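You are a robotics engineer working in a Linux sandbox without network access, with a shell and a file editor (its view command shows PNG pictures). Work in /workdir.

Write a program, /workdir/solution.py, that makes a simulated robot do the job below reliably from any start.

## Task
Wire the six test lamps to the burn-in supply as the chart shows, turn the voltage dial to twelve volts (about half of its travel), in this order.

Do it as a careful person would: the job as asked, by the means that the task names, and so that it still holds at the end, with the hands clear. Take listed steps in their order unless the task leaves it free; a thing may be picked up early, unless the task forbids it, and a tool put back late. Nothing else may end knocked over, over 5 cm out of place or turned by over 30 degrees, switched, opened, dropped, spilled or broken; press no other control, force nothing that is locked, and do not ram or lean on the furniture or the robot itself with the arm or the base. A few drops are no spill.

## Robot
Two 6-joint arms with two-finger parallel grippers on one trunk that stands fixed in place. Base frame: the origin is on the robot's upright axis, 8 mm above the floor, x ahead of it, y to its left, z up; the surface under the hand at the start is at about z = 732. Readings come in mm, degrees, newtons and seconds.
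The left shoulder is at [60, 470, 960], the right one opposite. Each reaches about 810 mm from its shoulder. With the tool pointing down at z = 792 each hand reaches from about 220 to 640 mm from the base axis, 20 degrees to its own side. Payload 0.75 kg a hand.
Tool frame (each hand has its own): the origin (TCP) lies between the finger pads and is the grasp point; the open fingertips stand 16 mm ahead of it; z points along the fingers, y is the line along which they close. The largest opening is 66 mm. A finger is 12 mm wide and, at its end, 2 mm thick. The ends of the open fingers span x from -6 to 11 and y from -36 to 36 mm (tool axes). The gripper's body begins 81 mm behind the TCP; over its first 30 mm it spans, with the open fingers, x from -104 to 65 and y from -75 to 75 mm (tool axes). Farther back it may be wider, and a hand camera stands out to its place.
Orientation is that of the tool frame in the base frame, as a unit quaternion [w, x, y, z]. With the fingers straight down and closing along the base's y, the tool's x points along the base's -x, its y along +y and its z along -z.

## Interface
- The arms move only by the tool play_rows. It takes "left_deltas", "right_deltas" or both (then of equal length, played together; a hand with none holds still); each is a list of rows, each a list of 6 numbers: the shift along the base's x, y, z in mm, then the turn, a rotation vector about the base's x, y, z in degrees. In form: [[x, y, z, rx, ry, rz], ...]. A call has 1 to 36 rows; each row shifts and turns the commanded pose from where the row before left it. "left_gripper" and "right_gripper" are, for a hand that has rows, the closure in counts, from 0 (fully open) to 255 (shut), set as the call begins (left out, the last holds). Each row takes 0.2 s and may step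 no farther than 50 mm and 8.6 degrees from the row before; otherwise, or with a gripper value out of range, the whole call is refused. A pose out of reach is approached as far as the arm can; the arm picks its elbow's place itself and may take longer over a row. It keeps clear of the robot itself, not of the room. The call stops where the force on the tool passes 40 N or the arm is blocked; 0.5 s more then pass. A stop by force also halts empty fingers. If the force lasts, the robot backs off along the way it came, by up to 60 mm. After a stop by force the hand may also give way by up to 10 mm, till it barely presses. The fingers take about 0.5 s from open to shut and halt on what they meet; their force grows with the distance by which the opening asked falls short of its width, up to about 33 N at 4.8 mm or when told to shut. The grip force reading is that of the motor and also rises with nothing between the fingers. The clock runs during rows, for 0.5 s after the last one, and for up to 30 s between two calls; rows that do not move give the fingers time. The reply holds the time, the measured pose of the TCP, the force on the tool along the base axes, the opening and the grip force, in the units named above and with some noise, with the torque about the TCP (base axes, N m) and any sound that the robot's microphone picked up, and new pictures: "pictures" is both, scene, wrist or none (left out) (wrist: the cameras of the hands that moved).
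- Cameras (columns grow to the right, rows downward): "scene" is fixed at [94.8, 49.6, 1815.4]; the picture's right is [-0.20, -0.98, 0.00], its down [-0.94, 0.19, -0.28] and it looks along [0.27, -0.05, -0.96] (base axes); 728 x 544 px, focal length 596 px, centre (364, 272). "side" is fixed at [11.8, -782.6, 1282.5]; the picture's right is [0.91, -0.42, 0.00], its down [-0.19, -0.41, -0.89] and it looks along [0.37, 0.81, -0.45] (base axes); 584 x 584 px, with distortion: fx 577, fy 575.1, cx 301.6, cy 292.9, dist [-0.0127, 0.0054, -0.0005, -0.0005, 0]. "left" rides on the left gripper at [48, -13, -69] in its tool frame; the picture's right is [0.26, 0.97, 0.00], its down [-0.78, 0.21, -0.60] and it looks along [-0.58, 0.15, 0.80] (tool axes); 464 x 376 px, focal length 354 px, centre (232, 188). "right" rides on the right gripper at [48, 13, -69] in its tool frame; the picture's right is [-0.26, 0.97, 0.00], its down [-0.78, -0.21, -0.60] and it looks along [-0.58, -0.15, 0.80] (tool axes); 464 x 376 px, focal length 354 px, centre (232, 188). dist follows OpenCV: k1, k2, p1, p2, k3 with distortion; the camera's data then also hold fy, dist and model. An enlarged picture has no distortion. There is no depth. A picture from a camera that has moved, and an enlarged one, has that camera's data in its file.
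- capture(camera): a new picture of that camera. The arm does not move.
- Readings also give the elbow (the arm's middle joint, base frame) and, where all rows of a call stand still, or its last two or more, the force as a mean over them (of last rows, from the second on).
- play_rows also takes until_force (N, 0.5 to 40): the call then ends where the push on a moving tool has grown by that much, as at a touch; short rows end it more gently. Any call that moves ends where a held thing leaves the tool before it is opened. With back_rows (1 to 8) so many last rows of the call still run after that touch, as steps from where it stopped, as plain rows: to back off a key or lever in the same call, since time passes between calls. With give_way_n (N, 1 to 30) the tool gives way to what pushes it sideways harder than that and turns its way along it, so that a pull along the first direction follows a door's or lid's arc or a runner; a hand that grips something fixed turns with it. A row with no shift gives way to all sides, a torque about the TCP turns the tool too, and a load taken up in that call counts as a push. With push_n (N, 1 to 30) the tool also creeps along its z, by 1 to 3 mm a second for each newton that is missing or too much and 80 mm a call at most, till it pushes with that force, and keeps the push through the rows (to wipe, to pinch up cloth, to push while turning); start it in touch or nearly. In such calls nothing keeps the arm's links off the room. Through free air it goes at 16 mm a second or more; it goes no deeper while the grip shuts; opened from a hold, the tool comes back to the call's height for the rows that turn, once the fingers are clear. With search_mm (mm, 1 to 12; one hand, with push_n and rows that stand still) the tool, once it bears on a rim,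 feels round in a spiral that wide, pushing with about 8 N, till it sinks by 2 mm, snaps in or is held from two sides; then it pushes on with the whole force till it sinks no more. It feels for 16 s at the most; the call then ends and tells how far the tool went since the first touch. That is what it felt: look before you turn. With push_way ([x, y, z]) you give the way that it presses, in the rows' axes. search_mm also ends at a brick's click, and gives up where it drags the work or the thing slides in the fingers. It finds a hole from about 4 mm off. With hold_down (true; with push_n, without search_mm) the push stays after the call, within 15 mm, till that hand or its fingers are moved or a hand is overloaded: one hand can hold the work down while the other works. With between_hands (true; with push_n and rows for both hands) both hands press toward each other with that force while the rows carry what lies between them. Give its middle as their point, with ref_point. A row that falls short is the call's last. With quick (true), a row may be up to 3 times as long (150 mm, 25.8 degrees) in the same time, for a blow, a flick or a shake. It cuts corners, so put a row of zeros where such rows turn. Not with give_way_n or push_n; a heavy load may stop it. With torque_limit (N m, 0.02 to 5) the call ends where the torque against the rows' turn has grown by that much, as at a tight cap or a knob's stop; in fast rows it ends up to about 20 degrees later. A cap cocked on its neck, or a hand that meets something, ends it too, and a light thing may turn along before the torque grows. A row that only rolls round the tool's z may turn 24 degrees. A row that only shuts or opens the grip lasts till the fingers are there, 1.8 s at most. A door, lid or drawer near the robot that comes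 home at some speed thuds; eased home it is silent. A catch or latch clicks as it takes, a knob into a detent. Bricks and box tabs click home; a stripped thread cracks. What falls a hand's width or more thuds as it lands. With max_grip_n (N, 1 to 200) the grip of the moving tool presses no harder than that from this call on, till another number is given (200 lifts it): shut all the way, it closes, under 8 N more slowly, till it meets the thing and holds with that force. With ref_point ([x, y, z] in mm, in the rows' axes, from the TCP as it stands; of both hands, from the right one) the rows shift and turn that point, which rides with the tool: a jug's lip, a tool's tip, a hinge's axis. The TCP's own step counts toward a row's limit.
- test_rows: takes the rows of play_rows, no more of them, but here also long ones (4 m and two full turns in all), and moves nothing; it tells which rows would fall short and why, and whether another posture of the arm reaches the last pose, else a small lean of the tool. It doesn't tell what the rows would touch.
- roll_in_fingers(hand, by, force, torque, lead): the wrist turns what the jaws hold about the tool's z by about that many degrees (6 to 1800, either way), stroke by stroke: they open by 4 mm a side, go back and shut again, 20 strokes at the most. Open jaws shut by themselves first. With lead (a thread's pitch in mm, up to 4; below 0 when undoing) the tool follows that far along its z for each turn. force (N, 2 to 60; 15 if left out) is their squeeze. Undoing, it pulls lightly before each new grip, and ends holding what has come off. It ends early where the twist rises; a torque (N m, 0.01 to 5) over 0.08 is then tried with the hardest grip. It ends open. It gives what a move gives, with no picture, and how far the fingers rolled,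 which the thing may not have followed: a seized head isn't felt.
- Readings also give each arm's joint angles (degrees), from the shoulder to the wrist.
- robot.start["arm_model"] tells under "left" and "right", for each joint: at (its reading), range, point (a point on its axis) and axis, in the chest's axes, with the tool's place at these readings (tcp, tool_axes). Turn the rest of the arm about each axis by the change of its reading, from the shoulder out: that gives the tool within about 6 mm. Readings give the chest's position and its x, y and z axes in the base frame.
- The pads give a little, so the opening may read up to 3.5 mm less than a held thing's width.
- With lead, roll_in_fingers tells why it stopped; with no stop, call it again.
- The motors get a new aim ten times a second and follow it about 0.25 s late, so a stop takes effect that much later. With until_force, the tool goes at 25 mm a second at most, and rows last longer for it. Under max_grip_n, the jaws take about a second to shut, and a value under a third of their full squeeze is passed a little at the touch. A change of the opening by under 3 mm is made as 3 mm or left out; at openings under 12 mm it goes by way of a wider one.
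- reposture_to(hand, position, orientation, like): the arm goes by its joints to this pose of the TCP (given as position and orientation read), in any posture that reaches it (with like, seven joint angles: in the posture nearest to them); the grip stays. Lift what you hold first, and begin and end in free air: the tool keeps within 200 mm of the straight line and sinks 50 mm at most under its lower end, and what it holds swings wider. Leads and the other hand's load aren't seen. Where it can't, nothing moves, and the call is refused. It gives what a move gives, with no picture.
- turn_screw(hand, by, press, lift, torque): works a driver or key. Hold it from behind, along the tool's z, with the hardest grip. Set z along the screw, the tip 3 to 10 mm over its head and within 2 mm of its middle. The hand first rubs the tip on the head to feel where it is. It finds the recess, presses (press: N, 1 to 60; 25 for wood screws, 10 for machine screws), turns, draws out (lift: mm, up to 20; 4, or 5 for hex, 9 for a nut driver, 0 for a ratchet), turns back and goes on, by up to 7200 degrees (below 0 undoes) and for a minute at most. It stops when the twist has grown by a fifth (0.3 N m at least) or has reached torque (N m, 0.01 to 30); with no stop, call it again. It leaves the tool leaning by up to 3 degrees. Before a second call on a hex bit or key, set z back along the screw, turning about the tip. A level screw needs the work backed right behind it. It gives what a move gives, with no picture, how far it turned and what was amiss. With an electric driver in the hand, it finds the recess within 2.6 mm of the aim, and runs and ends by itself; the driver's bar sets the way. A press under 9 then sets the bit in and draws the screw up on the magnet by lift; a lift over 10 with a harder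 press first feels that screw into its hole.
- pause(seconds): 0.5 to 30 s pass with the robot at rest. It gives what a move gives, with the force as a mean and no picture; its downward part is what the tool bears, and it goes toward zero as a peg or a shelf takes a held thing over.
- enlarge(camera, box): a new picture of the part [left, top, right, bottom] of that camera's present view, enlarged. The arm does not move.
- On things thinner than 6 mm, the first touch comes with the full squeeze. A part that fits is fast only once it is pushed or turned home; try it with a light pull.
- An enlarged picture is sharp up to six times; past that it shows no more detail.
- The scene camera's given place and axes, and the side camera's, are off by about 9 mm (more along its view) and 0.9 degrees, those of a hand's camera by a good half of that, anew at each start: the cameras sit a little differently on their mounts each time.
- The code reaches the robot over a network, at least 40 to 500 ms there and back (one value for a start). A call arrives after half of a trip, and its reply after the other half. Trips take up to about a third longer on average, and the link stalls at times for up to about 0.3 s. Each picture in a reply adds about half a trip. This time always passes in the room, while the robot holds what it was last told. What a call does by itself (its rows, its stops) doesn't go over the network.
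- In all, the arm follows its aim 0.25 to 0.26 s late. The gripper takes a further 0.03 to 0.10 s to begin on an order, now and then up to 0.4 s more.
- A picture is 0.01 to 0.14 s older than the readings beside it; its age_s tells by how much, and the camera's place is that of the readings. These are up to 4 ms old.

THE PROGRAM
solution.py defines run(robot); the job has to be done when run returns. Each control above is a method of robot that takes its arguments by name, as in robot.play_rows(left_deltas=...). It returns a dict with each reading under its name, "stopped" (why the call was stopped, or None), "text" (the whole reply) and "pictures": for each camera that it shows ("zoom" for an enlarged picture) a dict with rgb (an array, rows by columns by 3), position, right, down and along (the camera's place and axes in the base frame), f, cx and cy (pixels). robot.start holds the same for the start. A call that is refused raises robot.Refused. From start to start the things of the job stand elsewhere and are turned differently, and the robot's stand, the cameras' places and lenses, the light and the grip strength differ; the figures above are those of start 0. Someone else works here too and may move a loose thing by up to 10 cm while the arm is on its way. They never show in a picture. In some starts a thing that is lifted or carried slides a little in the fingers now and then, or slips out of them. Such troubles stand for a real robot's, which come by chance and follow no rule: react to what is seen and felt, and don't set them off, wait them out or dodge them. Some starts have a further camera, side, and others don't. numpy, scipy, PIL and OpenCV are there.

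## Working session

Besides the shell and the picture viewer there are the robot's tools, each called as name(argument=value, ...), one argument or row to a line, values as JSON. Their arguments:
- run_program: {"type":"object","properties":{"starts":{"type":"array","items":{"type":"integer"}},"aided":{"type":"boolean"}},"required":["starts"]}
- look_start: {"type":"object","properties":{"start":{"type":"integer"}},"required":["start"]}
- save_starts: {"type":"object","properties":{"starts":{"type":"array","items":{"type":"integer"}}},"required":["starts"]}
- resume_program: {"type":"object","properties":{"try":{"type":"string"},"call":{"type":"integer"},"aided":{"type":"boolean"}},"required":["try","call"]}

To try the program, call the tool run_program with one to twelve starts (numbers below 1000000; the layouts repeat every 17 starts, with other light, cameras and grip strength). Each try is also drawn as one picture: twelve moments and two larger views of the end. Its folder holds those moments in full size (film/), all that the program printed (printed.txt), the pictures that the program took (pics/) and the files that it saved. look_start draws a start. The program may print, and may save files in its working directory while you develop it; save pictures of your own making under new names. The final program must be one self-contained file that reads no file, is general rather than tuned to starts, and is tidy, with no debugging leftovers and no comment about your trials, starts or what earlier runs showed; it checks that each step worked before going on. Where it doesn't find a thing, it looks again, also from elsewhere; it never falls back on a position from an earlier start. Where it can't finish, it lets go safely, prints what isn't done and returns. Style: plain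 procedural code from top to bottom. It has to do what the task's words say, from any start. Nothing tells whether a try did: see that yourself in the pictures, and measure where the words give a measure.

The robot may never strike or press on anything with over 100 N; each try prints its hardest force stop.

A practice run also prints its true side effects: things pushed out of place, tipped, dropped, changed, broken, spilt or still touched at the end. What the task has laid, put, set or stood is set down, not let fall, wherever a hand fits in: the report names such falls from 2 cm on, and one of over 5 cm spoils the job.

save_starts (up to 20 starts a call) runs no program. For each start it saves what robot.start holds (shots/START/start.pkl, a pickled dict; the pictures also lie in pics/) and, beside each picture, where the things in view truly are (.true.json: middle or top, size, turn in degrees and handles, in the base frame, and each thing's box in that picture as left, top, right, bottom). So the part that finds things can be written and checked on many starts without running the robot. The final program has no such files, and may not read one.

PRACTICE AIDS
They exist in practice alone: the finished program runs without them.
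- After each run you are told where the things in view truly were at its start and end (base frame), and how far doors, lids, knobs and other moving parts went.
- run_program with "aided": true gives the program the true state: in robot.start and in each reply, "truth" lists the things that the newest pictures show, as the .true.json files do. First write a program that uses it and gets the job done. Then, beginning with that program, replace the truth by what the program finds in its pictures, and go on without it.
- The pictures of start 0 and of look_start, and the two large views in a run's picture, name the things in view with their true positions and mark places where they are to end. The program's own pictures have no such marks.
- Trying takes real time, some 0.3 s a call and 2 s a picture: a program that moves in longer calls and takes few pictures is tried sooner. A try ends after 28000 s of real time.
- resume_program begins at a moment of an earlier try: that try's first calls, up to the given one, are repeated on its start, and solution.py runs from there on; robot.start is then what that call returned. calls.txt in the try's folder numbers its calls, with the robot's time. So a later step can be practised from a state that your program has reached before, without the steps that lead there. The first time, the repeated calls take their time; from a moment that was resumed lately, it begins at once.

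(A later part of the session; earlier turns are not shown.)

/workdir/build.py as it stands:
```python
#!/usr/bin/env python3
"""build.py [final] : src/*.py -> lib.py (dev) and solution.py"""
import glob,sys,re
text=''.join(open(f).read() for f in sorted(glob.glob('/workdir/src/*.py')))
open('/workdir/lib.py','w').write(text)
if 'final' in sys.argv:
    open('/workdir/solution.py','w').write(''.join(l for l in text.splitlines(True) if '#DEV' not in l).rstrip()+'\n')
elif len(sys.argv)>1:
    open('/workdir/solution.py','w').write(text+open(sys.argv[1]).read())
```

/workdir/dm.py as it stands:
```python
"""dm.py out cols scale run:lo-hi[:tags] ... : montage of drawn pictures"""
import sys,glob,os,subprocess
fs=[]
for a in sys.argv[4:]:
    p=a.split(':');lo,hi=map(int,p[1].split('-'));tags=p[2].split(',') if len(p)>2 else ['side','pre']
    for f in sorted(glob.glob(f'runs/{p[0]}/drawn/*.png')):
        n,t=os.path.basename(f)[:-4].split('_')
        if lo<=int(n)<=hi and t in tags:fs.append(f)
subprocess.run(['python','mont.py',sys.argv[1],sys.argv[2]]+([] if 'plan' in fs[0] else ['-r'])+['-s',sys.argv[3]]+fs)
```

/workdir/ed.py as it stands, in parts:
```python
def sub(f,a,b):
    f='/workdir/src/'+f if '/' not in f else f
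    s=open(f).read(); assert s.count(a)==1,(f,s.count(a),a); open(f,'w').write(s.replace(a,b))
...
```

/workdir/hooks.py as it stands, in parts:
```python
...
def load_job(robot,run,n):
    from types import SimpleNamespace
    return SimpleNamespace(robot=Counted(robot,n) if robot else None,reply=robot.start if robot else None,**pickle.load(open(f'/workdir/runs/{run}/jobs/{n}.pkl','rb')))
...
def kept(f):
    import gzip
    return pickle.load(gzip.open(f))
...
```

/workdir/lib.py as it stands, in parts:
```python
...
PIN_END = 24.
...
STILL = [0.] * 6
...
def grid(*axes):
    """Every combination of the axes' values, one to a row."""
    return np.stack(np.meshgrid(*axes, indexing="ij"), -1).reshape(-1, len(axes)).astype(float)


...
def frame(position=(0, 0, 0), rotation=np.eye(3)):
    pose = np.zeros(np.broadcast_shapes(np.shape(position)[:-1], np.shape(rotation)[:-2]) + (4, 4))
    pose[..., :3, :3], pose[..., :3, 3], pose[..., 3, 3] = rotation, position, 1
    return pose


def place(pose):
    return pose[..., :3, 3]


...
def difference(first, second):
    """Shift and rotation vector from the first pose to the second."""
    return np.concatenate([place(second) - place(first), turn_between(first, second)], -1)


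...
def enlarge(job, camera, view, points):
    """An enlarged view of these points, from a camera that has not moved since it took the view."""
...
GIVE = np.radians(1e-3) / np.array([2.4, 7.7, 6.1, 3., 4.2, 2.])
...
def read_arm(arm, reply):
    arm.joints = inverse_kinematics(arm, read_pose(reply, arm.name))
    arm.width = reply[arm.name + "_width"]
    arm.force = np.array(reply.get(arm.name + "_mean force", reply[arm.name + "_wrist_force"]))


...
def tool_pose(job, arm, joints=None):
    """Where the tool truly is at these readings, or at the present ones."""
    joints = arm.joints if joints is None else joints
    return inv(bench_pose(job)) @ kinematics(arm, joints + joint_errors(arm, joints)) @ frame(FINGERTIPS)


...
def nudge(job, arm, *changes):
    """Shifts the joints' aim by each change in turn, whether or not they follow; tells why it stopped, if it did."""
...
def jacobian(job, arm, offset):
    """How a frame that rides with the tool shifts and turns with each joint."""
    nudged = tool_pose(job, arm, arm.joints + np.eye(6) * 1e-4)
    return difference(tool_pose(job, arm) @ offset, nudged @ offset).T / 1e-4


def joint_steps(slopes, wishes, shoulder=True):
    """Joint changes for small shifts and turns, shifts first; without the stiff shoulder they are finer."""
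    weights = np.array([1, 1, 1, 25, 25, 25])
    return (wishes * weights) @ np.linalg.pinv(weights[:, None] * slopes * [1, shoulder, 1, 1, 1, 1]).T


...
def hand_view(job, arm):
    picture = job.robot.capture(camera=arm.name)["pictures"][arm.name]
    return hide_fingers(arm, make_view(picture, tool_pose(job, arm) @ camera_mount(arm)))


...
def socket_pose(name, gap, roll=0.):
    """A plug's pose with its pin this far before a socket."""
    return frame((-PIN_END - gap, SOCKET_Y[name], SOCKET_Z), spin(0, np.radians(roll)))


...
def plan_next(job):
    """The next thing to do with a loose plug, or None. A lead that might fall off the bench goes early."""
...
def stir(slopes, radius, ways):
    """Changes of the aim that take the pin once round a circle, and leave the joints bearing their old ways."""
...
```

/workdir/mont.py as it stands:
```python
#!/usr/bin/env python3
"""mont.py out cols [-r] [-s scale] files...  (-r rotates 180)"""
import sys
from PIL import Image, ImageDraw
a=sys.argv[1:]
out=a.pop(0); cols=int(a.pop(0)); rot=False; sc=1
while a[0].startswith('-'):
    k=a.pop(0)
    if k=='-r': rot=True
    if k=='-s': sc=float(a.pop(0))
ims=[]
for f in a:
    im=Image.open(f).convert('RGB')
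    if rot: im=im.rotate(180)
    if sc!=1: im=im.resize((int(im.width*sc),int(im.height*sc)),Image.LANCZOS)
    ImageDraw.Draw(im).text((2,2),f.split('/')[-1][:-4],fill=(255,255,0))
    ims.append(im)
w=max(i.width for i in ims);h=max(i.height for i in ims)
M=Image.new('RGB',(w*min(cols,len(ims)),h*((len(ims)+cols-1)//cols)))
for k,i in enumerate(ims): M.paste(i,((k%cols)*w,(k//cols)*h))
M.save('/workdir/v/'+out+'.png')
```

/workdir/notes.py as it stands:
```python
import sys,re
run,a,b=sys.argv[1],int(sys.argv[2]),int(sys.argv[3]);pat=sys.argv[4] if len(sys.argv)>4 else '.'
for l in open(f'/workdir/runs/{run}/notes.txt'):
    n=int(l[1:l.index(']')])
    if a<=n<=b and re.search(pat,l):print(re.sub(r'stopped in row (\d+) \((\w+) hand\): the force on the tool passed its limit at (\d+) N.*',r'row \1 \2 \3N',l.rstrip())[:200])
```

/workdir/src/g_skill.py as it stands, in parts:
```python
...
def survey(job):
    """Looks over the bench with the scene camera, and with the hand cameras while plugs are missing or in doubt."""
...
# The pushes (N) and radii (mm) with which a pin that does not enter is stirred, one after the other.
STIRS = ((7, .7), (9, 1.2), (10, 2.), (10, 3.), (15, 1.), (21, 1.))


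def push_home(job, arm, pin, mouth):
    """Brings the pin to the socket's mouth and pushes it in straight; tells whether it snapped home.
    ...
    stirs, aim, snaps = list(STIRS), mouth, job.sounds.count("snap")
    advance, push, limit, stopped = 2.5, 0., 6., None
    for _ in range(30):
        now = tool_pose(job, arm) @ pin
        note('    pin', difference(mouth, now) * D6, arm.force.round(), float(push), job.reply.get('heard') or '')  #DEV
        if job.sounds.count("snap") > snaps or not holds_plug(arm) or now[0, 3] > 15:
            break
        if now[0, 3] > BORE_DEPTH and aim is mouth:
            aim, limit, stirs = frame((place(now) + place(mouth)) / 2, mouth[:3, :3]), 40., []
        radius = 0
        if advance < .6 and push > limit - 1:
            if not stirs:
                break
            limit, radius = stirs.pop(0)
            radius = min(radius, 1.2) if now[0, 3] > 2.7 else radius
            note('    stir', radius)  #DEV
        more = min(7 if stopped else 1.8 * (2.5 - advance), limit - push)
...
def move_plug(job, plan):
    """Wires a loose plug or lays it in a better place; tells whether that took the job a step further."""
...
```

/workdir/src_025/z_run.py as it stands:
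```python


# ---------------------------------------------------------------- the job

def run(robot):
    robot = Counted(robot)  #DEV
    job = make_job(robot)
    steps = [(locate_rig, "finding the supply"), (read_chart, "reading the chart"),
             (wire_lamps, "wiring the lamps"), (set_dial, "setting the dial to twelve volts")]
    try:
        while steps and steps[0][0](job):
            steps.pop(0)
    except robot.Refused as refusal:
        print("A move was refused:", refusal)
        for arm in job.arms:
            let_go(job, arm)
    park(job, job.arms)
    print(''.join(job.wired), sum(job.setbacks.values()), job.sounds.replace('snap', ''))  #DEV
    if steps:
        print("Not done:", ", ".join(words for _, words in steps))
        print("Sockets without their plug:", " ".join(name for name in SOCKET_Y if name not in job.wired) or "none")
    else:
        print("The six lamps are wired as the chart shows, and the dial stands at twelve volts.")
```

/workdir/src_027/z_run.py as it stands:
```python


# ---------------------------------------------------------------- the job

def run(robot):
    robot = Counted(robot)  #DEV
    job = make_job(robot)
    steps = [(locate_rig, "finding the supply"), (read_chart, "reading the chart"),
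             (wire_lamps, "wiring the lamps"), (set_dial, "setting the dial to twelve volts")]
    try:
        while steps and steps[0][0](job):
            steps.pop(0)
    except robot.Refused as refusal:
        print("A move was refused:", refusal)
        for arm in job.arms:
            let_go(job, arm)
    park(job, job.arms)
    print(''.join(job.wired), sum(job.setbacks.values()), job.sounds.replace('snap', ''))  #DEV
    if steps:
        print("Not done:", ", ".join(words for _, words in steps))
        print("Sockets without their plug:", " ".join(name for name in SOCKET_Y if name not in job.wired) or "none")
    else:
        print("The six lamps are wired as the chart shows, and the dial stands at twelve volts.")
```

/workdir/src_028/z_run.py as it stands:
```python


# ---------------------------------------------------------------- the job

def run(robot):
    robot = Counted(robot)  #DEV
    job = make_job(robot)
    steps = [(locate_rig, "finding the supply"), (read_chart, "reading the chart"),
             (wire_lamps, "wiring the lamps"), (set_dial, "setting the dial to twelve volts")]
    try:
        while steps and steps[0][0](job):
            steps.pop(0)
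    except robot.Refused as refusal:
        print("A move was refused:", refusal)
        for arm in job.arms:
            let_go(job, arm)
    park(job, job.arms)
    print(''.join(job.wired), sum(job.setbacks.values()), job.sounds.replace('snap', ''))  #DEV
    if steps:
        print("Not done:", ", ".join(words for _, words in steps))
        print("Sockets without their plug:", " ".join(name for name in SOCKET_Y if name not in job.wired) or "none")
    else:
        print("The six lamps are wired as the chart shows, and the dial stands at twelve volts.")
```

```bash
cd /workdir && ls runs | tail -14 && python notes.py 028_start106 25 50 | cut -c1-200 && grep -n -i -E "stopp" runs/028_start106/texts.txt | head -10 | cut -c1-400
```

```text
027_start97
027_start98
028_start102
028_start103
028_start104
028_start105
028_start106
028_start107
028_start108
028_start110
028_start113
028_start117
028_start124
028_start127
[25] cal right 92 92 [-1.9 -0.7 -1.9 -0. -0.6 0.3]
[25] fingers 76 [ 1.1 1.3 1.3 -0. 0.3 0. ]
[25] fingers 34 [ 11.4 -6.4 -32.9 -1.5 0.7 3.3]
[25] bench [453.1 25.3 735.4 1.3] [([-0.4, 0.2, -0.7, 3.1, 1.1, -2.1]), ([ 0.2, 0. , -0.7, 0.5, -0.1, 3.3])]
[28] chart [274.2 -56.7 117.3 -11. ]
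[28] chart [267.9 -56.7 120.5 -11.3]
[28] read {'red': 'A2', 'yellow': 'B4', 'blue': 'C1', 'white': 'D3', 'green': 'E6', 'black': 'F5'} [6 6 6]
[33] survey  missing 0 3
[33] ranks yellowB*B:27/0
[33] PLAN yellow B left [-217. 101.9 6.5 94.7] tilt 20.00 [-3.7 0. -3.6] roll 28 [-145. 520. 6.5 94. ] draw
[35] rig left 43 44 [0.3 0.5 0.5] [4.2 3.9 5.3]
[35] side [87.1 85.2 80.3 -3.2 23.6] [-1.6 -0.6 0. -0.7 0. 0. ]
[37] both [85.9 89.5] [-0. 1. 2.1 0.1 -0.5 -7.4] 8.59 1
[40] at [ 0.3 0.2 1.1 -0. -0. 0.3] 22.40
[41] STOPPED row 1 left 40N
[43] width 11.90
[48] hoist [90.] [-100.] [0.] 18.21 11.90 [-110.5 26.2 6.5]
1:[41] ['stops so far: 1, the hardest at 40 N', 'stopped in row 1 (left hand): the force on the tool passed its limit at 40 N (the readings are from after the stop); the commanded pose is now the measured one']
88:[169] ['stops so far: 2, the hardest at 58 N', 'stopped in row 1 (right hand): the force on the tool passed its limit at 58 N (the readings are from after the stop); the commanded pose is now the measured one']
```

```bash
cd /workdir && python notes.py 028_start106 158 180 | cut -c1-200; echo; python notes.py 028_start107 325 420 | cut -c1-200; echo; python notes.py 028_start108 140 155 | cut -c1-200
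```

```text
[160] survey  missing 0 5
[160] ranks whiteD*D:32/20
[160] PLAN white D right [ -58.4 -368. 6.5 -71.2] tilt 20.00 [-3.7 0. -3.6] roll 7 [ -55. -540. 6.5 -88. ] draw
[162] rig right 98 98 [ 0.9 0.2 -0.9] [0.9 0.4 0.9]
[162] side [87.9 81.3 81.5 81.4 -2.9] [0.1 0.8 0. 0.1 0. 0. ]
[164] both [88.9 96.9] [ 0.2 0.4 -0.6 0.3 0.5 1.7] 5.94 1
[168] at [-0.1 0. 1.8 0.5 -0.5 0.3] 24.50
[169] STOPPED row 1 right 58N
[171] width 12.10
[175] hoist [90.] [100.] [0.] 17.11 12.10 [-72.3 -45.3 6.5]

[325] pin [10. 0.1 -0.5 0.7 -0.1 -0.2] [-19. 8. -1.] 24.65 snap
[333] survey 165 missing 0 3
[333] ranks yellow4:9/445
[333] PLAN yellow 4 left [-90.2 17. 6.5 -87.9] tilt 35.00 [-3.3 0. -2.4] roll 0 None
[335] rig left 104 104 [ 1.3 -1.5 -1.8] [1. 0.9 1.7]
[335] side [88.3 83.3 81.4 11.3 -7.7] [-0.2 0.4 0. 1.8 0. 0. ]
[337] both [88.7 91.3] [ 0.3 0.4 -0.4 0.5 1.2 5.4] 6.09 1
[341] at [ 0.8 -0.5 0.1 -0.1 -0.7 0.4] 23.00
[342] width 12.00
[343] insert 6.09 -16 65.26 [-101.6 -158.3 105.4]
[348] own 46 47 [ 0.4 0. -0.4] obs 222 223 [0.2 0.3 0. ] plug [99.8] [-0.3 -0. 0.3 -0. 0.6 -0. ]
[353] pin [-1.2 0.8 0.3 -0.1 0. -0.1] [-9. 14. 3.] 0.00
[354] pin [ 1.4 0.2 -1.1 0.3 -0. 0.1] [-8. 14. 3.] 0.00
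[355] pin [ 2.3 -1.2 -1.2 0.2 0.3 0.1] [-11. 16. 4.] 0.00
[356] pin [ 2.7 -1.7 -1.2 -0.1 0. 0.1] [-6. -3. 6.] 2.92
[357] pin [ 2.7 -1.8 -1.7 -0.1 -0. -0.1] [-8. -5. 4.] 6.00
[357] stir 0.70
[358] pin [ 3.2 -1. -2.2 -0.1 -0.1 -0.7] [-11. 3. 3.] 7.00
[358] stir 1.20
[359] pin [ 3.9 -0.3 -1.4 0.2 0. -0.5] [-8. -4. -0.] 9.00
[360] pin [ 3.9 -0.4 -1.4 -0.1 0.1 -0.2] [-10. -2. -0.] 9.00
[360] stir 1.20
[361] pin [ 3.9 0. -0.9 0.1 -0. -0.1] [-10. -2. -1.] 10.00
[361] stir 1.20
[362] pin [ 4. 0.4 -0.2 0.1 0.1 0.3] [-13. 4. -3.] 10.00
[362] stir 1.00
[363] pin [ 5.2 0.3 -0.4 -0.3 0.1 0.3] [-13. -0. -4.] 14.32
[364] pin [ 5.3 0. -0.4 -0.2 0.1 -0. ] [-20. 5. -1.] 16.60
[365] pin [ 5.4 -0. -0.3 0. -0. -0.2] [-24. 5. -3.] 20.90
[366] pin [ 5.7 -0.1 -0.3 -0.1 0.1 0.1] [-24. 1. -2.] 25.21
[367] pin [ 5.7 -0.2 -0.2 -0.1 -0. 0. ] [-24. -3. -3.] 29.30
[368] pin [6.2 0. 1.1 0. 0. 0.1] [-33. 5. -2.] 33.78
[369] pin [ 6.4 -0.2 1.4 0.1 -0.1 0.1] [-34. 0. -2.] 37.37
[370] STOPPED stopped in row 3 (left hand): the arm was blocked; the commanded pose is now the measured one
[370] pin [ 6.4 1. 1.5 0. -0.1 0.2] [-4. 9. -0.] 40.00
[374] insert 6.01 -16 65.46 [-101.6 -158.3 105.4]
[379] own 47 48 [-0.1 -0.6 -0.4] obs 205 205 [0.1 0.2 0.3] plug [99.8] [-1.2 -0.6 -0.5 0. 3.8 0. ]
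[384] pin [-0.8 0.1 0.4 0.2 0.1 -0.3] [-8. 13. 4.] 0.00
[385] pin [ 0.7 -1.1 1. 0.2 0.1 -0.4] [-8. 14. 4.] 0.00
[386] pin [ 2. -0.8 0.3 0. -0.2 -0. ] [-11. 13. 5.] 1.85
[387] pin [ 2.6 -1.1 -0.1 -0.1 -0. 0.2] [-13. 11. 5.] 3.97
[388] pin [ 3. -1.4 -0.6 -0.3 0. -0. ] [-13. 7. 6.] 6.00
[388] stir 0.70
[389] pin [ 4.3 -0.4 0.1 0.1 -0.1 -0. ] [-13. 9. 3.] 7.00
[390] pin [ 4.3 -0.6 0. 0. 0. -0.2] [-15. 7. 4.] 9.04
[391] pin [ 4.9 -0.6 0. -0.2 0.4 0.3] [-23. 13. 3.] 13.54
[392] pin [ 5.8 -0.9 -0.2 -0.3 0.2 0.3] [-21. 2. 4.] 17.03
[393] pin [ 6.2 -1.3 -0.1 -0.3 -0. -0. ] [-21. -2. 3.] 19.83
[394] pin [ 6.6 -1.4 0. -0.3 -0. -0. ] [-20. -5. 0.] 23.76
[395] pin [ 6.7 -1.3 0.1 -0.1 -0.1 -0.1] [-23. -4. -1.] 27.50
[396] pin [ 6.7 -1.6 0. 0.2 -0.3 -0.5] [-23. -9. -2.] 31.81
[397] pin [ 6.9 -1.5 -0.3 0.2 -0.2 -0.3] [-26. -8. -2.] 36.30
[398] STOPPED stopped in row 3 (left hand): the arm was blocked; the commanded pose is now the measured one
[398] pin [ 6.9 -0.6 0.1 0.3 -0.3 -0.5] [-3. 7. 1.] 40.00
[402] insert 5.39 -16 67.01 [-101.6 -158.3 105.4]
[407] own 43 43 [ 0.1 -0. -0.5] obs 215 216 [ 0. -0. 0.3] plug [99.8] [ 0.1 -0. -0.5 -0. -0. 0. ]
[412] pin [-0.7 -1.1 -1.1 0.1 0. -0.4] [-8. 13. 4.] 0.00
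[413] pin [ 1.3 -1.3 -0.8 -0. -0.1 -0.3] [-8. 11. 4.] 0.00
[414] pin [ 1.6 -1.6 -1. -0.1 -0.1 -0.1] [-11. 14. 4.] 0.92
[415] pin [ 2.4 -1.2 -1.1 -0.2 0.3 0.1] [-13. 11. 3.] 4.78
[416] pin [ 3.2 -0.9 -0.5 -0.1 0.3 0. ] [-15. 12. 3.] 6.00
[417] pin [ 3.2 -0.9 -0.5 -0.1 0.3 0. ] [-16. 14. 3.] 6.00
[417] stir 0.70
[418] pin [ 4.6 -0.3 -0.7 -0.1 -0.3 -0.1] [-7. -5. 2.] 7.00
[419] pin [ 4.8 -0.4 -0.8 0.3 -0.4 -0.5] [-16. 8. 3.] 9.03
[420] pin [ 5.1 -0.6 -0.9 -0.1 -0. -0.2] [-14. -2. 2.] 13.19

[146] survey  missing 0 3
[146] ranks whiteD*D:34/0
[146] PLAN white D right [-177.6 -298.9 6.5 -91. ] tilt 10.00 [-4.2 0. -4.4] roll -28 [-175. -540. 9. -92.] draw
[148] rig right 101 103 [-0.1 -0. 0.9] [0.7 0.9 2.9]
[148] side [69.6 71.5 63.4 -5.6 3. ] [ -0.4 2.4 -0.8 -2.7 -12.3 20.6]
[148] replan inf left tilt 10.00 [-4.2 0. -4.4] roll 0 [-175. -540. 9. -92.]
[148] FAILED look
[153] survey  missing 0 3
[153] ranks whiteD*D:87/6
[153] PLAN white D right [-177.6 -298.8 6.5 -91. ] tilt 15.00 [-4.6 0. -1.5] roll -28 [-175. -540. 9. -92.] draw
[155] rig right 84 85 [ 1.3 2.3 -0.8] [1.3 1.3 3. ]
[155] side [70.2 71.7 66.5 25.6 -5.8] [ -0.1 2.6 -1. -1. -10.8 19. ]
[155] replan 18.52 right tilt 15.00 [-4.6 0. -1.5] roll -21 [-175. -540. 9. -92.]
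```

```bash
cd /workdir && python notes.py 028_start107 420 520 | cut -c1-160; python dm.py h107 3 1 028_start107:343-380:obs,own
```

```text
[420] pin [ 5.1 -0.6 -0.9 -0.1 -0. -0.2] [-14. -2. 2.] 13.19
[421] pin [ 5.3 -0.6 -0.6 -0.6 0.4 0.3] [-23. 10. 0.] 17.09
[422] pin [ 5.6 -0.7 -0.6 -0.1 0.4 -0. ] [-27. 10. 0.] 21.18
[423] pin [ 6.6 -0.5 -0.2 -0.5 0.2 0.6] [-25. 0. -0.] 25.09
[424] pin [ 7.1 -0.8 0. 0.3 -0.3 -0.2] [-30. 6. 0.] 27.91
[425] pin [ 7.2 -1. -0. 0.4 -0.2 -0.2] [-30. 3. 0.] 31.43
[426] pin [ 7.5 -1.2 0. -0.3 0. 0.3] [-27. -8. -2.] 35.72
[427] STOPPED stopped in row 3 (left hand): the arm was blocked; the commanded pose is now the measured one
[427] pin [ 8. -0. 0.1 -0.1 0. 0.3] [-4. 8. 0.] 39.79
[432] insert 5.42 -16 66.91 [-101.6 -158.3 105.4]
[437] own 45 45 [ 0.1 0. -0.3] obs 213 213 [0.1 0.3 0.2] plug [99.8] [ 0. -0. 0.4 -0. 1.6 -0. ]
[442] pin [-1.3 1.1 -0.2 -0.2 0.1 0.1] [-8. 13. 4.] 0.00
[443] pin [ 1.1 -0.7 -0.6 -0. -0. 0. ] [-8. 14. 4.] 0.00
[444] pin [ 1.8 -1.4 -1.1 0.2 -0.1 -0.1] [-10. 15. 4.] 0.22
[445] pin [ 2.5 -0.7 -1.1 -0. 0.3 -0.1] [-10. 9. 4.] 3.48
[446] pin [ 2.7 -0.7 -1.1 0.1 0.3 -0.2] [-15. 11. 4.] 6.00
[446] stir 0.70
[447] pin [ 4.5 -0.4 -0.4 -0.3 0.1 0.4] [-13. 8. 3.] 7.00
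[448] pin [ 4.8 -0.5 -0.3 -0.2 0. 0.2] [-15. 6. 3.] 8.35
[449] pin [ 5.2 -0.7 -0.2 -0.2 0. -0. ] [-18. 7. 3.] 12.29
[450] pin [ 5.8 -0.8 -0.4 0.2 0. -0.6] [-22. 6. 3.] 16.05
[451] pin [ 5.9 -0.9 -0.4 0.1 -0. -0.4] [-25. 9. 2.] 19.50
[452] pin [ 6.2 -0.9 -0.1 -0.2 0.2 -0. ] [-27. 7. 1.] 23.76
[453] pin [ 6.5 -0.8 0. -0.2 0. 0.1] [-29. 5. 1.] 27.66
[454] pin [ 6.7 -1. -0.1 -0.1 0. 0.1] [-32. 5. 1.] 31.60
[455] pin [ 7.3 -1. 0.3 -0. -0.2 0.1] [-34. 5. 1.] 35.85
[456] STOPPED stopped in row 4 (left hand): the arm was blocked; the commanded pose is now the measured one
[456] pin [ 7.3 0.2 0.5 0.4 -0.1 -0. ] [-32. -1. -1.] 39.23
[461] gave up 11.70
[472] survey 165 missing 0 3
[472] ranks yellowB*B:30/30
[472] PLAN yellow B left [-100.1 407.8 6.5 80.7] tilt 20.00 [-3.9 0. -3.1] roll 0 [-185. 510. 6.5 100. ] draw
[474] rig left 83 83 [ 0.3 -0. -1.6] [1.5 1.1 1.8]
[474] side [90.9 83.9 84.2 83.4 -6.4] [-0.6 -0.5 0. -1.1 0. 0. ]
[476] both [90.5 94.2] [-0. 0. 0. 0.7 -0.6 1. ] 6.55 1
[479] at [-0.7 0.2 0.4 0.1 -0.2 0.4] 23.00
[480] width 11.70
[485] hoist [90.] [-120.] [0.] 22.42 11.70 [-99. 22.5 6.5]
[495] survey 165 missing 0 3
[495] ranks yellow4:10/451
[495] PLAN yellow 4 left [-102. 16.8 6.5 -66. ] tilt 25.00 [-3.5 0. -3.1] roll 0 None
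[497] rig left 109 109 [ 1.2 -1.6 -2.3] [1. 1.1 1.9]
[497] side [91.9 85.8 85.8 85.8 -7.2] [0.2 0.4 0. 0.8 0. 0. ]
[499] both [93. 93.9] [ 0.1 0.2 -0.3 0.4 1.2 3.8] 6.20 1
[502] at [-0.9 0.7 0.3 0.2 -0.1 -0.3] 23.00
[503] width 11.70
[504] insert 8.62 -24 66.33 [ -63.8 -124.3 93. ]
[509] own 33 33 [ 0.5 -0. -0.2] obs 228 228 [ 0.7 0.8 -0.1] plug [97.7] [ 0.4 0. -1.6 0. -2.5 -0. ]
[514] pin [-0.7 0.6 -0.3 0. 0.2 0. ] [-10. 13. 2.] 0.00
[515] pin [ 1. -0.1 -0.4 0. 0.2 0. ] [-11. 14. 2.] 0.00
[516] pin [ 1.7 0.1 -0.4 0.1 -0.1 -0.2] [-12. 12. 3.] 1.45
[517] pin [ 3.1 0.4 0.1 -0.1 -0. 0.3] [-11. 8. 2.] 4.69
[518] pin [ 3.3 0.3 0.2 -0. -0.2 0.1] [-16. 12. 3.] 6.00
[518] stir 0.70
[519] pin [ 4.1 -0.7 -0.1 -0.1 0.1 -0.2] [-18. 13. 3.] 7.00
[520] pin [ 4.5 -0.8 0. -0.1 0.2 -0.2] [-18. 7. 3.] 10.12
```

```bash
cd /workdir && python notes.py 028_start107 520 545 | cut -c1-160; grep -h snap runs/028_start107/notes.txt | cut -c1-120 | head -20
```

```text
[520] pin [ 4.5 -0.8 0. -0.1 0.2 -0.2] [-18. 7. 3.] 10.12
[521] pin [ 5.9 -0.9 0.2 -0.1 0.4 0.4] [-25. 13. 4.] 13.90
[522] pin [ 6.1 -0.9 0.1 0. 0.3 0. ] [-19. 2. 3.] 15.83
[523] pin [ 6.7 -1. -0. -0.1 0. 0. ] [-23. 3. 4.] 19.98
[524] pin [ 8.2 -1.1 0.2 -0.1 -0.3 0.1] [-18. -6. 1.] 23.48
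[525] pin [ 8.4 -1.1 0.1 0.1 -0.6 -0.5] [-25. -1. 1.] 25.30
[526] pin [ 8.7 -1.2 0.1 -0.3 -0.2 -0.2] [-30. 2. 1.] 29.29
[527] pin [ 8.6 -1.2 0. -0.1 -0. -0.2] [-38. 8. -1.] 33.38
[528] STOPPED stopped in row 4 (left hand): the arm was blocked; the commanded pose is now the measured one
[528] pin [9.4 0. 0.4 0. 0.1 0.2] [-34. 0. -0.] 37.97 snap
[536] survey 1654 missing 0 3
[536] ranks red2:2/406
[536] PLAN red 2 left [-149.2 44.8 6.5 -95.3] tilt 30.00 [-3.5 0. -2.7] roll 0 None
[538] rig left 105 105 [ 1.9 -5.1 -3.2] [1.6 1.7 3. ]
[538] side [84.4 85.2 85.2 11.3 3.7] [-0. -0.7 1.5 -1.8 -4.4 19.5]
[540] both [87.4 88.7] [ 0.1 1.6 -2.1 3.7 1.3 8.5] 5.80 1
[543] at [ 0.1 0.1 -0.8 -0.1 0.1 -0.1] 22.80
[544] width 12.00
[545] insert 0.12 0 71.04 [-78.7 -77.7 113.2]
[250] pin [11.2 -0.2 -1.1 -0.4 -0. 0. ] [-31. 13. 1.] 19.39 snap
[286] pin [10.5 -0.1 -0.9 0.1 0.2 -0.1] [-24. -6. -3.] 16.44 snap
[325] pin [10. 0.1 -0.5 0.7 -0.1 -0.2] [-19. 8. -1.] 24.65 snap
[528] pin [9.4 0. 0.4 0. 0.1 0.2] [-34. 0. -0.] 37.97 snap
[562] pin [ 9.3 -0.3 -0.7 -0. -0.4 -0.3] [-20. 9. 1.] 13.02 snap
[597] pin [10.7 0.1 -0.1 0.2 -0.1 0.2] [-25. -9. 0.] 15.10 snap
[632] pin [ 9.4 0.5 -0.9 -0.2 0.1 0.1] [-22. 10. 3.] 10.14 snap
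[668] pin [ 9.4 0.2 0.2 0.2 -0.3 0. ] [-20. 1. -0.] 15.89 snap
[702] pin [ 9.5 0. -0.3 0.1 -0. -0.4] [-22. -6. 1.] 14.40 snap
[741] pin [ 9. 0.3 0.7 0.3 -0.2 -0.3] [-21. 2. -3.] 19.44 snap
[775] pin [10.3 1. -1. -0.2 -0.1 0.3] [-20. 5. 3.] 12.02 snap
[809] pin [10.3 0.6 -0.4 -0.1 -0.1 0.3] [-22. 5. 0.] 13.05 snap
```

View /workdir/v/h107.png

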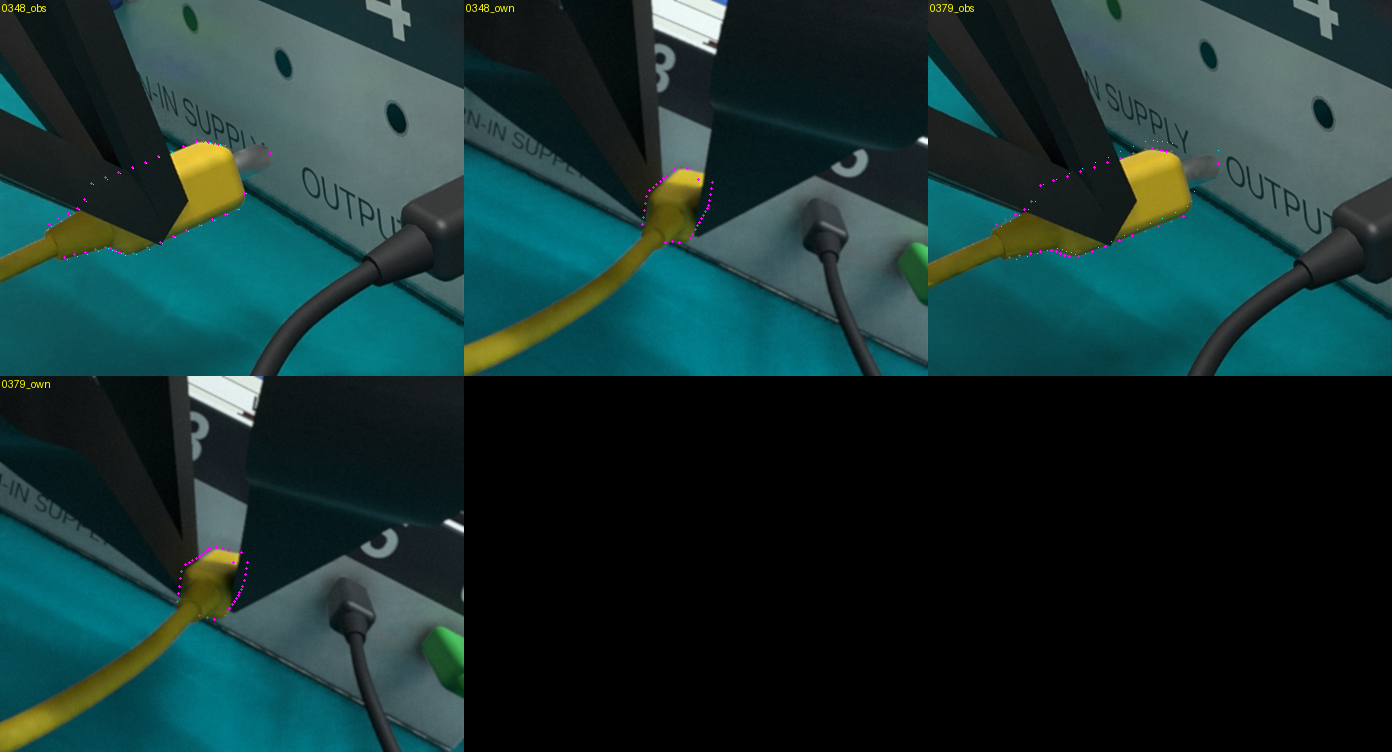

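```bash
cd /workdir && cat hooks.py | head -90; ls *.py; ls runs/028_start107 | head -20; ls runs/028_start107 | grep -i job | head -30
```

```text
"""dev hooks"""
import numpy as np, pickle, os, time, cv2, sys
np.set_printoptions(precision=1,suppress=True,linewidth=250)
D6=np.array([1,1,1,57.3,57.3,57.3])
_S=dict(n=0,k=0,t=0)
def note(*a):
    s=' '.join(('%.2f'%x if isinstance(x,(float,np.floating)) else ' '.join(str(x).replace('array','').split())) for x in a)
    if os.getcwd()=='/workdir':print(s);return
    with open('notes.txt','a') as f:f.write(f"[{_S['n']}] {s}\n")
class Counted:
    def __init__(s,r,n=0):s.r=r;s.start=r.start;s.Refused=r.Refused;_S['n']=n
    def __getattr__(s,name):
        def call(**k):
            try:r=getattr(s.r,name)(**k)
            except s.Refused as e:note('REFUSED',name,e);raise
            _S['n']+=1
            if 'left_position' in r:pickle.dump(dict(n=_S['n'],name=name,args=k,reply={a:b for a,b in r.items() if a!='pictures'}),open('log.pkl','ab'))
            extra=[l for l in r['text'].splitlines() if not l.startswith(('left_','right_','time_s','chest','left joints allow','right joints allow'))]
            if name=='play_rows' and extra and extra!=['ok']:
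                with open('texts.txt','a') as f:f.write(f"[{_S['n']}] {extra}\n")
            if r.get('stopped'):note('STOPPED',r['stopped'])
            return r
        return call
def save_job(job):
    os.makedirs('jobs',exist_ok=True)
    pickle.dump({k:v for k,v in vars(job).items() if k not in('robot','reply')},open(f"jobs/{_S['n']}.pkl",'wb'))
def load_job(robot,run,n):
    from types import SimpleNamespace
    return SimpleNamespace(robot=Counted(robot,n) if robot else None,reply=robot.start if robot else None,**pickle.load(open(f'/workdir/runs/{run}/jobs/{n}.pkl','rb')))
def keep(tag,**k):
    os.makedirs('kept',exist_ok=True);_S['k']+=1
    import gzip
    pickle.dump(k,gzip.open(f"kept/{_S['n']:04d}_{tag}.pkl",'wb',1))
def kept(f):
    import gzip
    return pickle.load(gzip.open(f))
def overlay(view,pose,guess=None):
    import lib
    im=view.rgb.copy()
    for P,c in((guess,(0,255,255)),(pose,(255,0,255))):
        if P is None:continue
        pts,_=lib.plug_outline(lib.place(np.linalg.inv(P)@view.pose))
        for u in lib.project(view,lib.transform(P,np.r_[pts,[[24,0,0]]])):cv2.circle(im,tuple(int(np.clip(a,-1e4,1e4)+.5) for a in u),1 if P is pose else 0,c,-1)
    return im
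def draw(tag,view,pose,guess=None):
    os.makedirs('drawn',exist_ok=True);cv2.imwrite(f"drawn/{_S['n']:04d}_{tag}.png",overlay(view,pose,guess)[...,::-1])
def pp(P):
    from scipy.spatial.transform import Rotation
    return np.r_[P[:3,3],Rotation.from_matrix(P[:3,:3]).as_euler('ZYX',degrees=True)]
def tilt_of(g):return np.degrees(np.arctan2(g[0,2],-g[2,2]))
def mosaic(views,job,name=None):
    import lib
    G=lib.grid(np.arange(10,-270,-1.),np.arange(640,-640,-1.),[8]).reshape(280,-1,3);im=np.zeros(G.shape,np.uint8)
    for t in views[::-1]:
        u=lib.project(t,G);m=lib.sample(np.ones_like(t.clear),u)>.99;im[m]=lib.sample(t.rgb,u)[m]
    for e in job.ends:
        for p in [e.plug]:
            q=lib.transform(p,[[-16,9,0],[16,9,0],[26,0,0],[16,-9,0],[-16,-9,0]]);cv2.polylines(im,[np.c_[640-q[:,1],10-q[:,0]].round().astype(np.int32)],False,(255,0,255),1)
    os.makedirs('drawn',exist_ok=True);cv2.imwrite(name or f"drawn/{_S['n']:04d}_plan.png",im[...,::-1])
PEEK=[]
def peek(job):
    for c in PEEK:
        if c in job.robot.start['pictures']:job.robot.capture(camera=c)
build.py
common.py
crop.py
dev.py
dm.py
e.py
e1.py
e2.py
e3.py
e4.py
e5.py
e6.py
e7.py
ed.py
empty.py
hooks.py
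kin.py
lib.py
mont.py
notes.py
pf.py
pins.py
pins2.py
pl.py
servo.py
sm.py
solution.py
t1.py
t10.py
t11.py
t12.py
t13.py
t14.py
t15.py
t16.py
t17.py
t18.py
t19.py
t2.py
t20.py
t21.py
t22.py
t23.py
t24.py
t25.py
t26.py
t27.py
t28.py
t29.py
t3.py
t30.py
t31.py
t32.py
t33.py
t34.py
t35.py
t36.py
t37.py
t38.py
t4.py
t5.py
t6.py
t7.py
t8.py
t9.py
tr.py
vis.py
x1.py
x2.py
x3.py
x4.py
x5.py
x6.py
x7.py
calls.txt
drawn
film
film.png
jobs
kept
log.pkl
notes.txt
pics
printed.txt
solution.py
texts.txt
jobs
```

```bash
cd /workdir && ls runs/028_start107/jobs; cat e7.py e6.py | head -60; sed -n 322,336p runs/028_start107/calls.txt | cut -c1-120; cat pins2.py | head -40
```

```text
120.pkl
142.pkl
180.pkl
218.pkl
255.pkl
291.pkl
30.pkl
330.pkl
469.pkl
492.pkl
53.pkl
533.pkl
567.pkl
602.pkl
637.pkl
673.pkl
707.pkl
746.pkl
75.pkl
780.pkl
814.pkl
98.pkl
from ed import *
# ---- start
setdef('e_start.py','make_job','''
def make_job(robot):
    """All that the program learns. `bench` is the bench frame's place and turn, at first a mere guess."""
    arms = [make_arm(robot.start, "left", 1), make_arm(robot.start, "right", -1)]
    return SimpleNamespace(robot=robot, reply=robot.start, arms=arms, sounds="", scene_pose=None, rough_bench=None,
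                           bench=np.array([500, 0, USUAL_HEIGHT, 0]), unknowns=np.zeros(4 + 2 * len(ERROR_SPREAD)),
                           chart={}, wired={}, ends=[], cover={}, phantoms={colour: [] for colour in COLOURS},
                           draws=Counter(), setbacks=Counter(), misses=Counter())
''')
sub('a_base.py','from types import','from collections import Counter\nfrom types import')
setdef('e_start.py','scene_view','''
def scene_view(job):
    park(job, job.arms)
    picture = job.robot.capture(camera="scene")["pictures"]["scene"]
    reported = inv(bench_pose(job)) @ reported_pose(picture)
    return make_view(picture, reported if job.scene_pose is None else job.scene_pose)


def hand_views(job, x, y, z, yaw, tilt):
    """Views of the hand cameras, with the left hand in this pose and the right one in its mirror image."""
    poses = [frame((x, arm.side * y, z), attitude(arm.side * yaw, tilt)) for arm in job.arms]
    play(job, [(arm, path_through(job, arm, [pose])) for arm, pose in zip(job.arms, poses)],
         left_gripper=0, right_gripper=0)
    return [hand_view(job, arm) for arm in job.arms]
''')
setdef('g_skill.py','hand_views','')
setdef('e_start.py','locate_rig','''
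def fit_scene(job):
    """Finds the scene camera's true pose from the edges of the rig; tells whether they fit."""
    view = scene_view(job)
    parts = [enlarge(job, "scene", view, grid([-20, 120], [y - 165, y + 165], [0, 90])) for y in (290, 0, -290)]
    edges, fits = rig_edges(place(view.pose)), []
    for offset in grid([0, -18, 18], [0, -18, 18], [0]):
        for chosen in (edges, edges[edges[:, 2] >= BAND_TOP]):
            rough = fit_camera([reposed(part, shifted(view.pose, offset)) for part in parts], chosen,
                               np.array([50, 0, BOX_TOP]), (15, .012), (10, 7, 5, 3))
            fits += [fit_camera([reposed(part, shifted(rough.pose, shift * X)) for part in parts], edges,
                                rough.pivot, (15, .008), (2, 2, 2)) for shift in (-4, 0, 4)]
    fit = max(fits, key=lambda fit: fit.agreeing * ramp((view.pose @ inv(fit.pose))[2, 2], .995, .999))
    note('scene', fit.agreeing, fit.found, np.degrees(np.arccos((view.pose @ inv(fit.pose))[2, 2])))  #DEV
    if is_sound(fit) and fit.agreeing > 150:
        job.scene_pose = fit.pose
    return job.scene_pose is not None
''')
open('src/e_start.py','a').write('''

def guess_bench(job, views):
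    """Puts the bench frame where these views show the supply; tells whether they do."""
    score, x, y, yaw = max(find_supply(reposed(view, bench_pose(job) @ view.pose)) for view in views)
    note('supply', score, x, y, yaw)  #DEV
    if score > .55:
        job.bench = job.rough_bench = np.array([x, y, USUAL_HEIGHT, yaw])
    return score > .55


def locate_rig(job):
    """Finds the rig, with the hand cameras if the scene camera fails, and calibrates cameras and arms on it."""
    first_guess = job.bench
322 740.2 s play_rows
323 741.6 s play_rows
324 743.0 s play_rows
325 744.4 s play_rows
326 745.4 s play_rows
327 747.9 s play_rows
328 749.9 s play_rows
329 754.3 s play_rows
330 754.3 s capture
331 754.5 s enlarge
332 754.6 s enlarge
333 754.7 s enlarge
334 761.5 s play_rows
335 761.5 s capture
336 766.3 s play_rows
import sys,re
for run in sys.argv[1:]:
  print('==',run,end='')
  for l in open(f'runs/{run}/notes.txt'):
    w=l.split();v=[float(x) for x in re.findall(r'-?\d+\.\d*',l[l.index(']'):])]
    if w[1]=='own':print(f"\n{w[0]} m{v[-7]:.0f} d({v[-6]:.1f},{v[-4]:.1f},p{v[-2]:.0f})",end=' ')
    if w[1]=='pin':print(f"{v[0]:.1f},{v[1]:.1f},{v[2]:.1f}@{v[9]:.0f}",end=' S' if 'snap' in l else ' ')
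    if w[1]=='STOPPED':print('X',end=' ')
  print()
```

```bash
cd /workdir && cat > t39.py <<'E'
import sys,re,glob,numpy as np
res=[]
for d in sorted(sum([glob.glob(f'runs/{r}_start*') for r in sys.argv[1:]],[])):
  cur=None
  for l in open(d+'/notes.txt'):
    w=l.split();v=[float(x) for x in re.findall(r'-?\d+\.\d*',l[l.index(']'):])]
    if w[1]=='PLAN':pl=w[2:5]
    if w[1]=='insert':roll=w[3]
    if w[1]=='own':cur=dict(d=d[5:],n=w[0],pl=pl,roll=roll,p=[],snap=False);res.append(cur)
    if w[1]=='pin':cur['p'].append(v);cur['snap']|='snap' in l
res=[r for r in res if r['p']]
print(len(res),sum(r['snap'] for r in res))
print(np.percentile([r['p'][-1][9] for r in res if r['snap']],[10,50,75,90,95,99]))
for r in res:
  if not r['snap'] or r['p'][-1][9]>33:print(r['d'],r['n'],*r['pl'],r['roll'],r['snap'],len(r['p']),r['p'][-2][:3],r['p'][-2][6:10])
E
python t39.py 024 025 027 028
```

```text
588 576
[11.265 17.37  22.1   25.15  28.65  39.27 ]
024_start72 [326] black 5 right 0 True 16 [9.0, -0.1, 0.0] [-35.0, -8.0, -3.0, 33.68]
024_start81 [208] green 6 right 16 False 18 [11.0, -1.0, 1.8] [-4.0, -4.0, 2.0, 40.0]
024_start82 [492] black 5 left -8 False 17 [12.4, -1.3, -0.9] [-32.0, -9.0, 9.0, 37.01]
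024_start82 [522] black 5 left -16 False 14 [1.5, -0.3, -0.9] [-30.0, -1.0, 1.0, 19.24]
024_start82 [591] green 6 left -8 True 16 [8.2, 0.5, -0.7] [-31.0, -3.0, -3.0, 36.19]
024_start84 [448] blue 1 left 0 True 18 [8.4, -0.1, 1.8] [-39.0, 5.0, -1.0, 31.89]
025_start75 [389] yellow 4 left 0 False 16 [7.3, 0.3, -0.2] [-39.0, 8.0, 0.0, 37.21]
025_start86 [369] red 2 left 0 True 16 [6.8, -0.5, -0.6] [-35.0, 1.0, -1.0, 35.53]
025_start90 [274] green 6 right 0 True 15 [6.2, -0.1, -1.1] [-25.0, 9.0, -5.0, 31.83]
025_start99 [503] green E right 0 True 20 [8.6, 0.2, 1.6] [1.0, 0.0, 2.0, 39.11]
027_start116 [285] black 5 left -8 False 19 [7.0, -1.5, 1.0] [-28.0, -11.0, -5.0, 36.02]
027_start133 [220] green 6 right 16 False 15 [7.0, 1.3, 0.6] [-31.0, 6.0, 0.0, 36.85]
027_start133 [435] white D right 0 True 15 [9.1, -0.3, 0.8] [-38.0, -8.0, -3.0, 33.73]
027_start96 [366] yellow 4 left -8 False 13 [14.2, 0.5, -4.7] [-7.0, -20.0, 2.0, 22.2]
027_start96 [392] yellow 4 left -16 False 16 [13.7, 0.2, 0.5] [-36.0, 3.0, 6.0, 36.3]
027_start96 [421] yellow 4 left -8 True 18 [9.1, -0.3, -0.1] [-33.0, -4.0, -0.0, 38.81]
027_start98 [293] green 6 right 8 True 14 [8.2, 0.4, -0.4] [-33.0, -5.0, 3.0, 32.23]
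028_start104 [326] red 2 left 0 True 17 [6.8, -0.0, -0.9] [-38.0, 10.0, -2.0, 36.9]
028_start107 [348] yellow 4 left -16 False 18 [6.4, -0.2, 1.4] [-34.0, 0.0, -2.0, 37.37]
028_start107 [379] yellow 4 left -16 False 15 [6.9, -1.5, -0.3] [-26.0, -8.0, -2.0, 36.3]
028_start107 [407] yellow 4 left -16 False 16 [7.5, -1.2, 0.0] [-27.0, -8.0, -2.0, 35.72]
028_start107 [437] yellow 4 left -16 False 15 [7.3, -1.0, 0.3] [-34.0, 5.0, 1.0, 35.85]
028_start107 [509] yellow 4 left -24 True 15 [8.6, -1.2, 0.0] [-38.0, 8.0, -1.0, 33.38]
028_start113 [366] yellow 4 left -8 True 16 [8.5, -1.1, 0.1] [-38.0, 11.0, 2.0, 35.01]
```

```bash
cd /workdir && cp -r src src_028fixed && python - <<'E'
from ed import *
sub('g_skill.py',"""            aim, limit, stirs = frame((place(now) + place(mouth)) / 2, mouth[:3, :3]), 40., []""",
"""            aim, limit, stirs = frame((place(now) + place(mouth)) / 2, mouth[:3, :3]), 25., list(BORE_STIRS)""")
sub('g_skill.py',"""STIRS = ((7, .7), (9, 1.2), (10, 2.), (10, 3.), (15, 1.), (21, 1.))
""","""STIRS = ((7, .7), (9, 1.2), (10, 2.), (10, 3.), (15, 1.), (21, 1.))
# The same for a pin that sticks in the bore.
BORE_STIRS = ((27, .8), (40, 1.2))
""")
E
cat > x8.py <<'E'


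def run(robot):
    job = load_job(robot, '028_start107', 330)
    survey(job)
    move_plug(job, plan_next(job))
    print(job.wired)
E
python build.py x8.py
```

```text
(no output)
```

resume_program(
  try="028_start107",
  call=330,
)

```text
start 107: the program ran to its end; ended at 811 s after 37 calls; force stops 0; side effects: none; picture: runs/029_start107/film.png
truly, at the start (base frame, mm): red lead middle [372.0, 83.0, 753.0]; red plug middle [380.0, 335.0, 756.0], turned -47.0 degrees; red plug middle [359.0, -168.0, 756.0], turned -102.0 degrees; yellow lead middle [266.0, -37.0, 753.0]; yellow plug middle [303.0, 212.0, 756.0], turned -72.0 degrees; yellow plug middle [229.0, -286.0, 756.0], turned -65.0 degrees; blue lead middle [443.0, -31.0, 753.0]; blue plug middle [470.0, 216.0, 756.0], turned -68.0 degrees; blue plug middle [411.0, -275.0, 756.0], turned -128.0 degrees; white lead middle [311.0, -87.0, 753.0]; white plug middle [334.0, 164.0, 756.0], turned -89.0 degrees; white plug middle [288.0, -338.0, 756.0], turned -56.0 degrees; green lead middle [433.0, 20.0, 753.0]; green plug middle [456.0, 269.0, 756.0], turned -113.0 degrees; green plug middle [448.0, -228.0, 756.0], turned -57.0 degrees; black lead middle [357.0, -13.0, 753.0]
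truly, at the end (base frame, mm): red lead middle [368.0, 289.0, 755.0]; red plug middle [401.0, 540.0, 756.0], turned 173.0 degrees; red plug middle [342.0, 38.0, 756.0], turned -7.0 degrees; yellow lead middle [392.0, 162.0, 761.0]; yellow plug middle [424.0, 407.0, 756.0], turned 31.0 degrees; yellow plug middle [462.0, -40.0, 795.0], turned 84.0 degrees; blue lead middle [415.0, 271.0, 762.0]; blue plug middle [479.0, 508.0, 756.0], turned -9.0 degrees; blue plug middle [475.0, 84.0, 795.0], turned -160.0 degrees; white lead middle [280.0, -269.0, 753.0]; white plug middle [325.0, -23.0, 756.0], turned -131.0 degrees; white plug middle [267.0, -516.0, 756.0], turned 39.0 degrees; green lead middle [322.0, -288.0, 765.0]; green plug middle [453.0, -125.0, 794.0], turned 7.0 degrees; green plug middle [323.0, -392.0, 756.0], turned -33.0 degrees; black lead middle [358.0, -264.0, 761.0]
{'1': 'blue', '6': 'green', '5': 'black', '4': 'yellow'}
```

```bash
cd /workdir && python notes.py 029_start107 340 380 | cut -c1-160
```

```text
[342] at [ 0.1 0.1 -0.3 -0.1 -0.1 -0.2] 23.00
[343] width 12.00
[344] insert 6.19 -16 65.04 [-101.6 -158.3 105.4]
[349] own 46 46 [ 0.3 -0. -0.6] obs 209 209 [ 0.3 -0. 0.6] plug [99.6] [ 0.1 -0. -0.5 0. -0.1 -0. ]
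[354] pin [-1. -0.5 -0.3 0.1 0.1 0.1] [-9. 14. 3.] 0.00
[355] pin [ 0.7 -0.6 -0.4 0.1 0. 0.1] [-9. 15. 3.] 0.00
[356] pin [ 1.7 -0. -0.8 0.3 0.1 -0.3] [-9. 11. 3.] 1.33
[357] pin [ 2.8 0.1 -0.7 -0.3 0.2 0.2] [-5. -1. 3.] 4.15
[358] pin [ 3.2 0.1 -0.6 -0.1 0.1 -0.2] [-13. 11. 3.] 6.00
[358] stir 0.70
[359] pin [ 4.7 -0.3 -0.8 -0.1 0. -0.2] [-13. 8. 4.] 7.00
[360] pin [ 5.5 -0.3 -0.9 -0.2 0.4 0.4] [-22. 18. 4.] 8.84
[361] pin [ 5.9 -0.5 -1. -0.1 0.3 0.1] [-19. 7. 4.] 11.80
[362] pin [ 6.3 -0.7 -0.8 -0.3 0.2 0.3] [-18. 0. 3.] 15.55
[363] pin [ 8.6 -0.7 -0.8 -0.4 -0.1 -0.3] [-18. -4. 1.] 19.42
[364] pin [10.3 -0.8 -0.5 -0. -0.2 -0.2] [-27. 11. 0.] 19.76 snap
```

```bash
cd /workdir && cat > x9.py <<'E'


def run(robot):
    t = robot.start['time_s']
    n = min((abs(float(l.split()[1]) - t), int(l.split()[0])) for l in open('/workdir/runs/028_start107/calls.txt') if l[0].isdigit())[1]
    k = max(x for x in (348, 379, 407, 437) if x < n)
    job = load_job(robot, '028_start107', 469)
    for a in job.arms: read_arm(a, robot.start)
    arm = job.arms[0]
    h = kept(f'/workdir/runs/028_start107/kept/{k:04d}_held.pkl')
    pin = inv(h['tool']) @ h['plug'] @ frame(PIN_END * X)
    mouth = socket_pose('4', 0, -16) @ frame(PIN_END * X)
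    slopes = jacobian(job, arm, pin)
    forward = joint_steps(slopes, np.eye(6)[0])
    def show(tag):
        print(n, tag, difference(mouth, tool_pose(job, arm) @ pin) * D6, arm.force.round(), job.reply.get('heard'))
    show('start')
    wide = hand_view(job, job.arms[1])
    enlarge(job, 'right', wide, np.array([0, -21, 45]) + grid([-38, 6], [-12, 12], [-12, 12]))
    for radius, more in ((.8, 2), (0, 0), (1.2, 4), (0, 4), (0, 4)):
        step = np.linalg.solve(slopes, np.r_[.3, 0, 0, 0, 0, 0]) + GIVE * slopes[0] * more
        nudge(job, arm, step, *(stir(slopes, radius, np.sign(forward)) if radius else []), STILL)
        show(radius)
        if 'snap' in (job.reply.get('heard') or ''): break
    enlarge(job, 'right', wide, np.array([0, -21, 45]) + grid([-38, 6], [-12, 12], [-12, 12]))
E
python build.py x9.py
```

```text
(no output)
```

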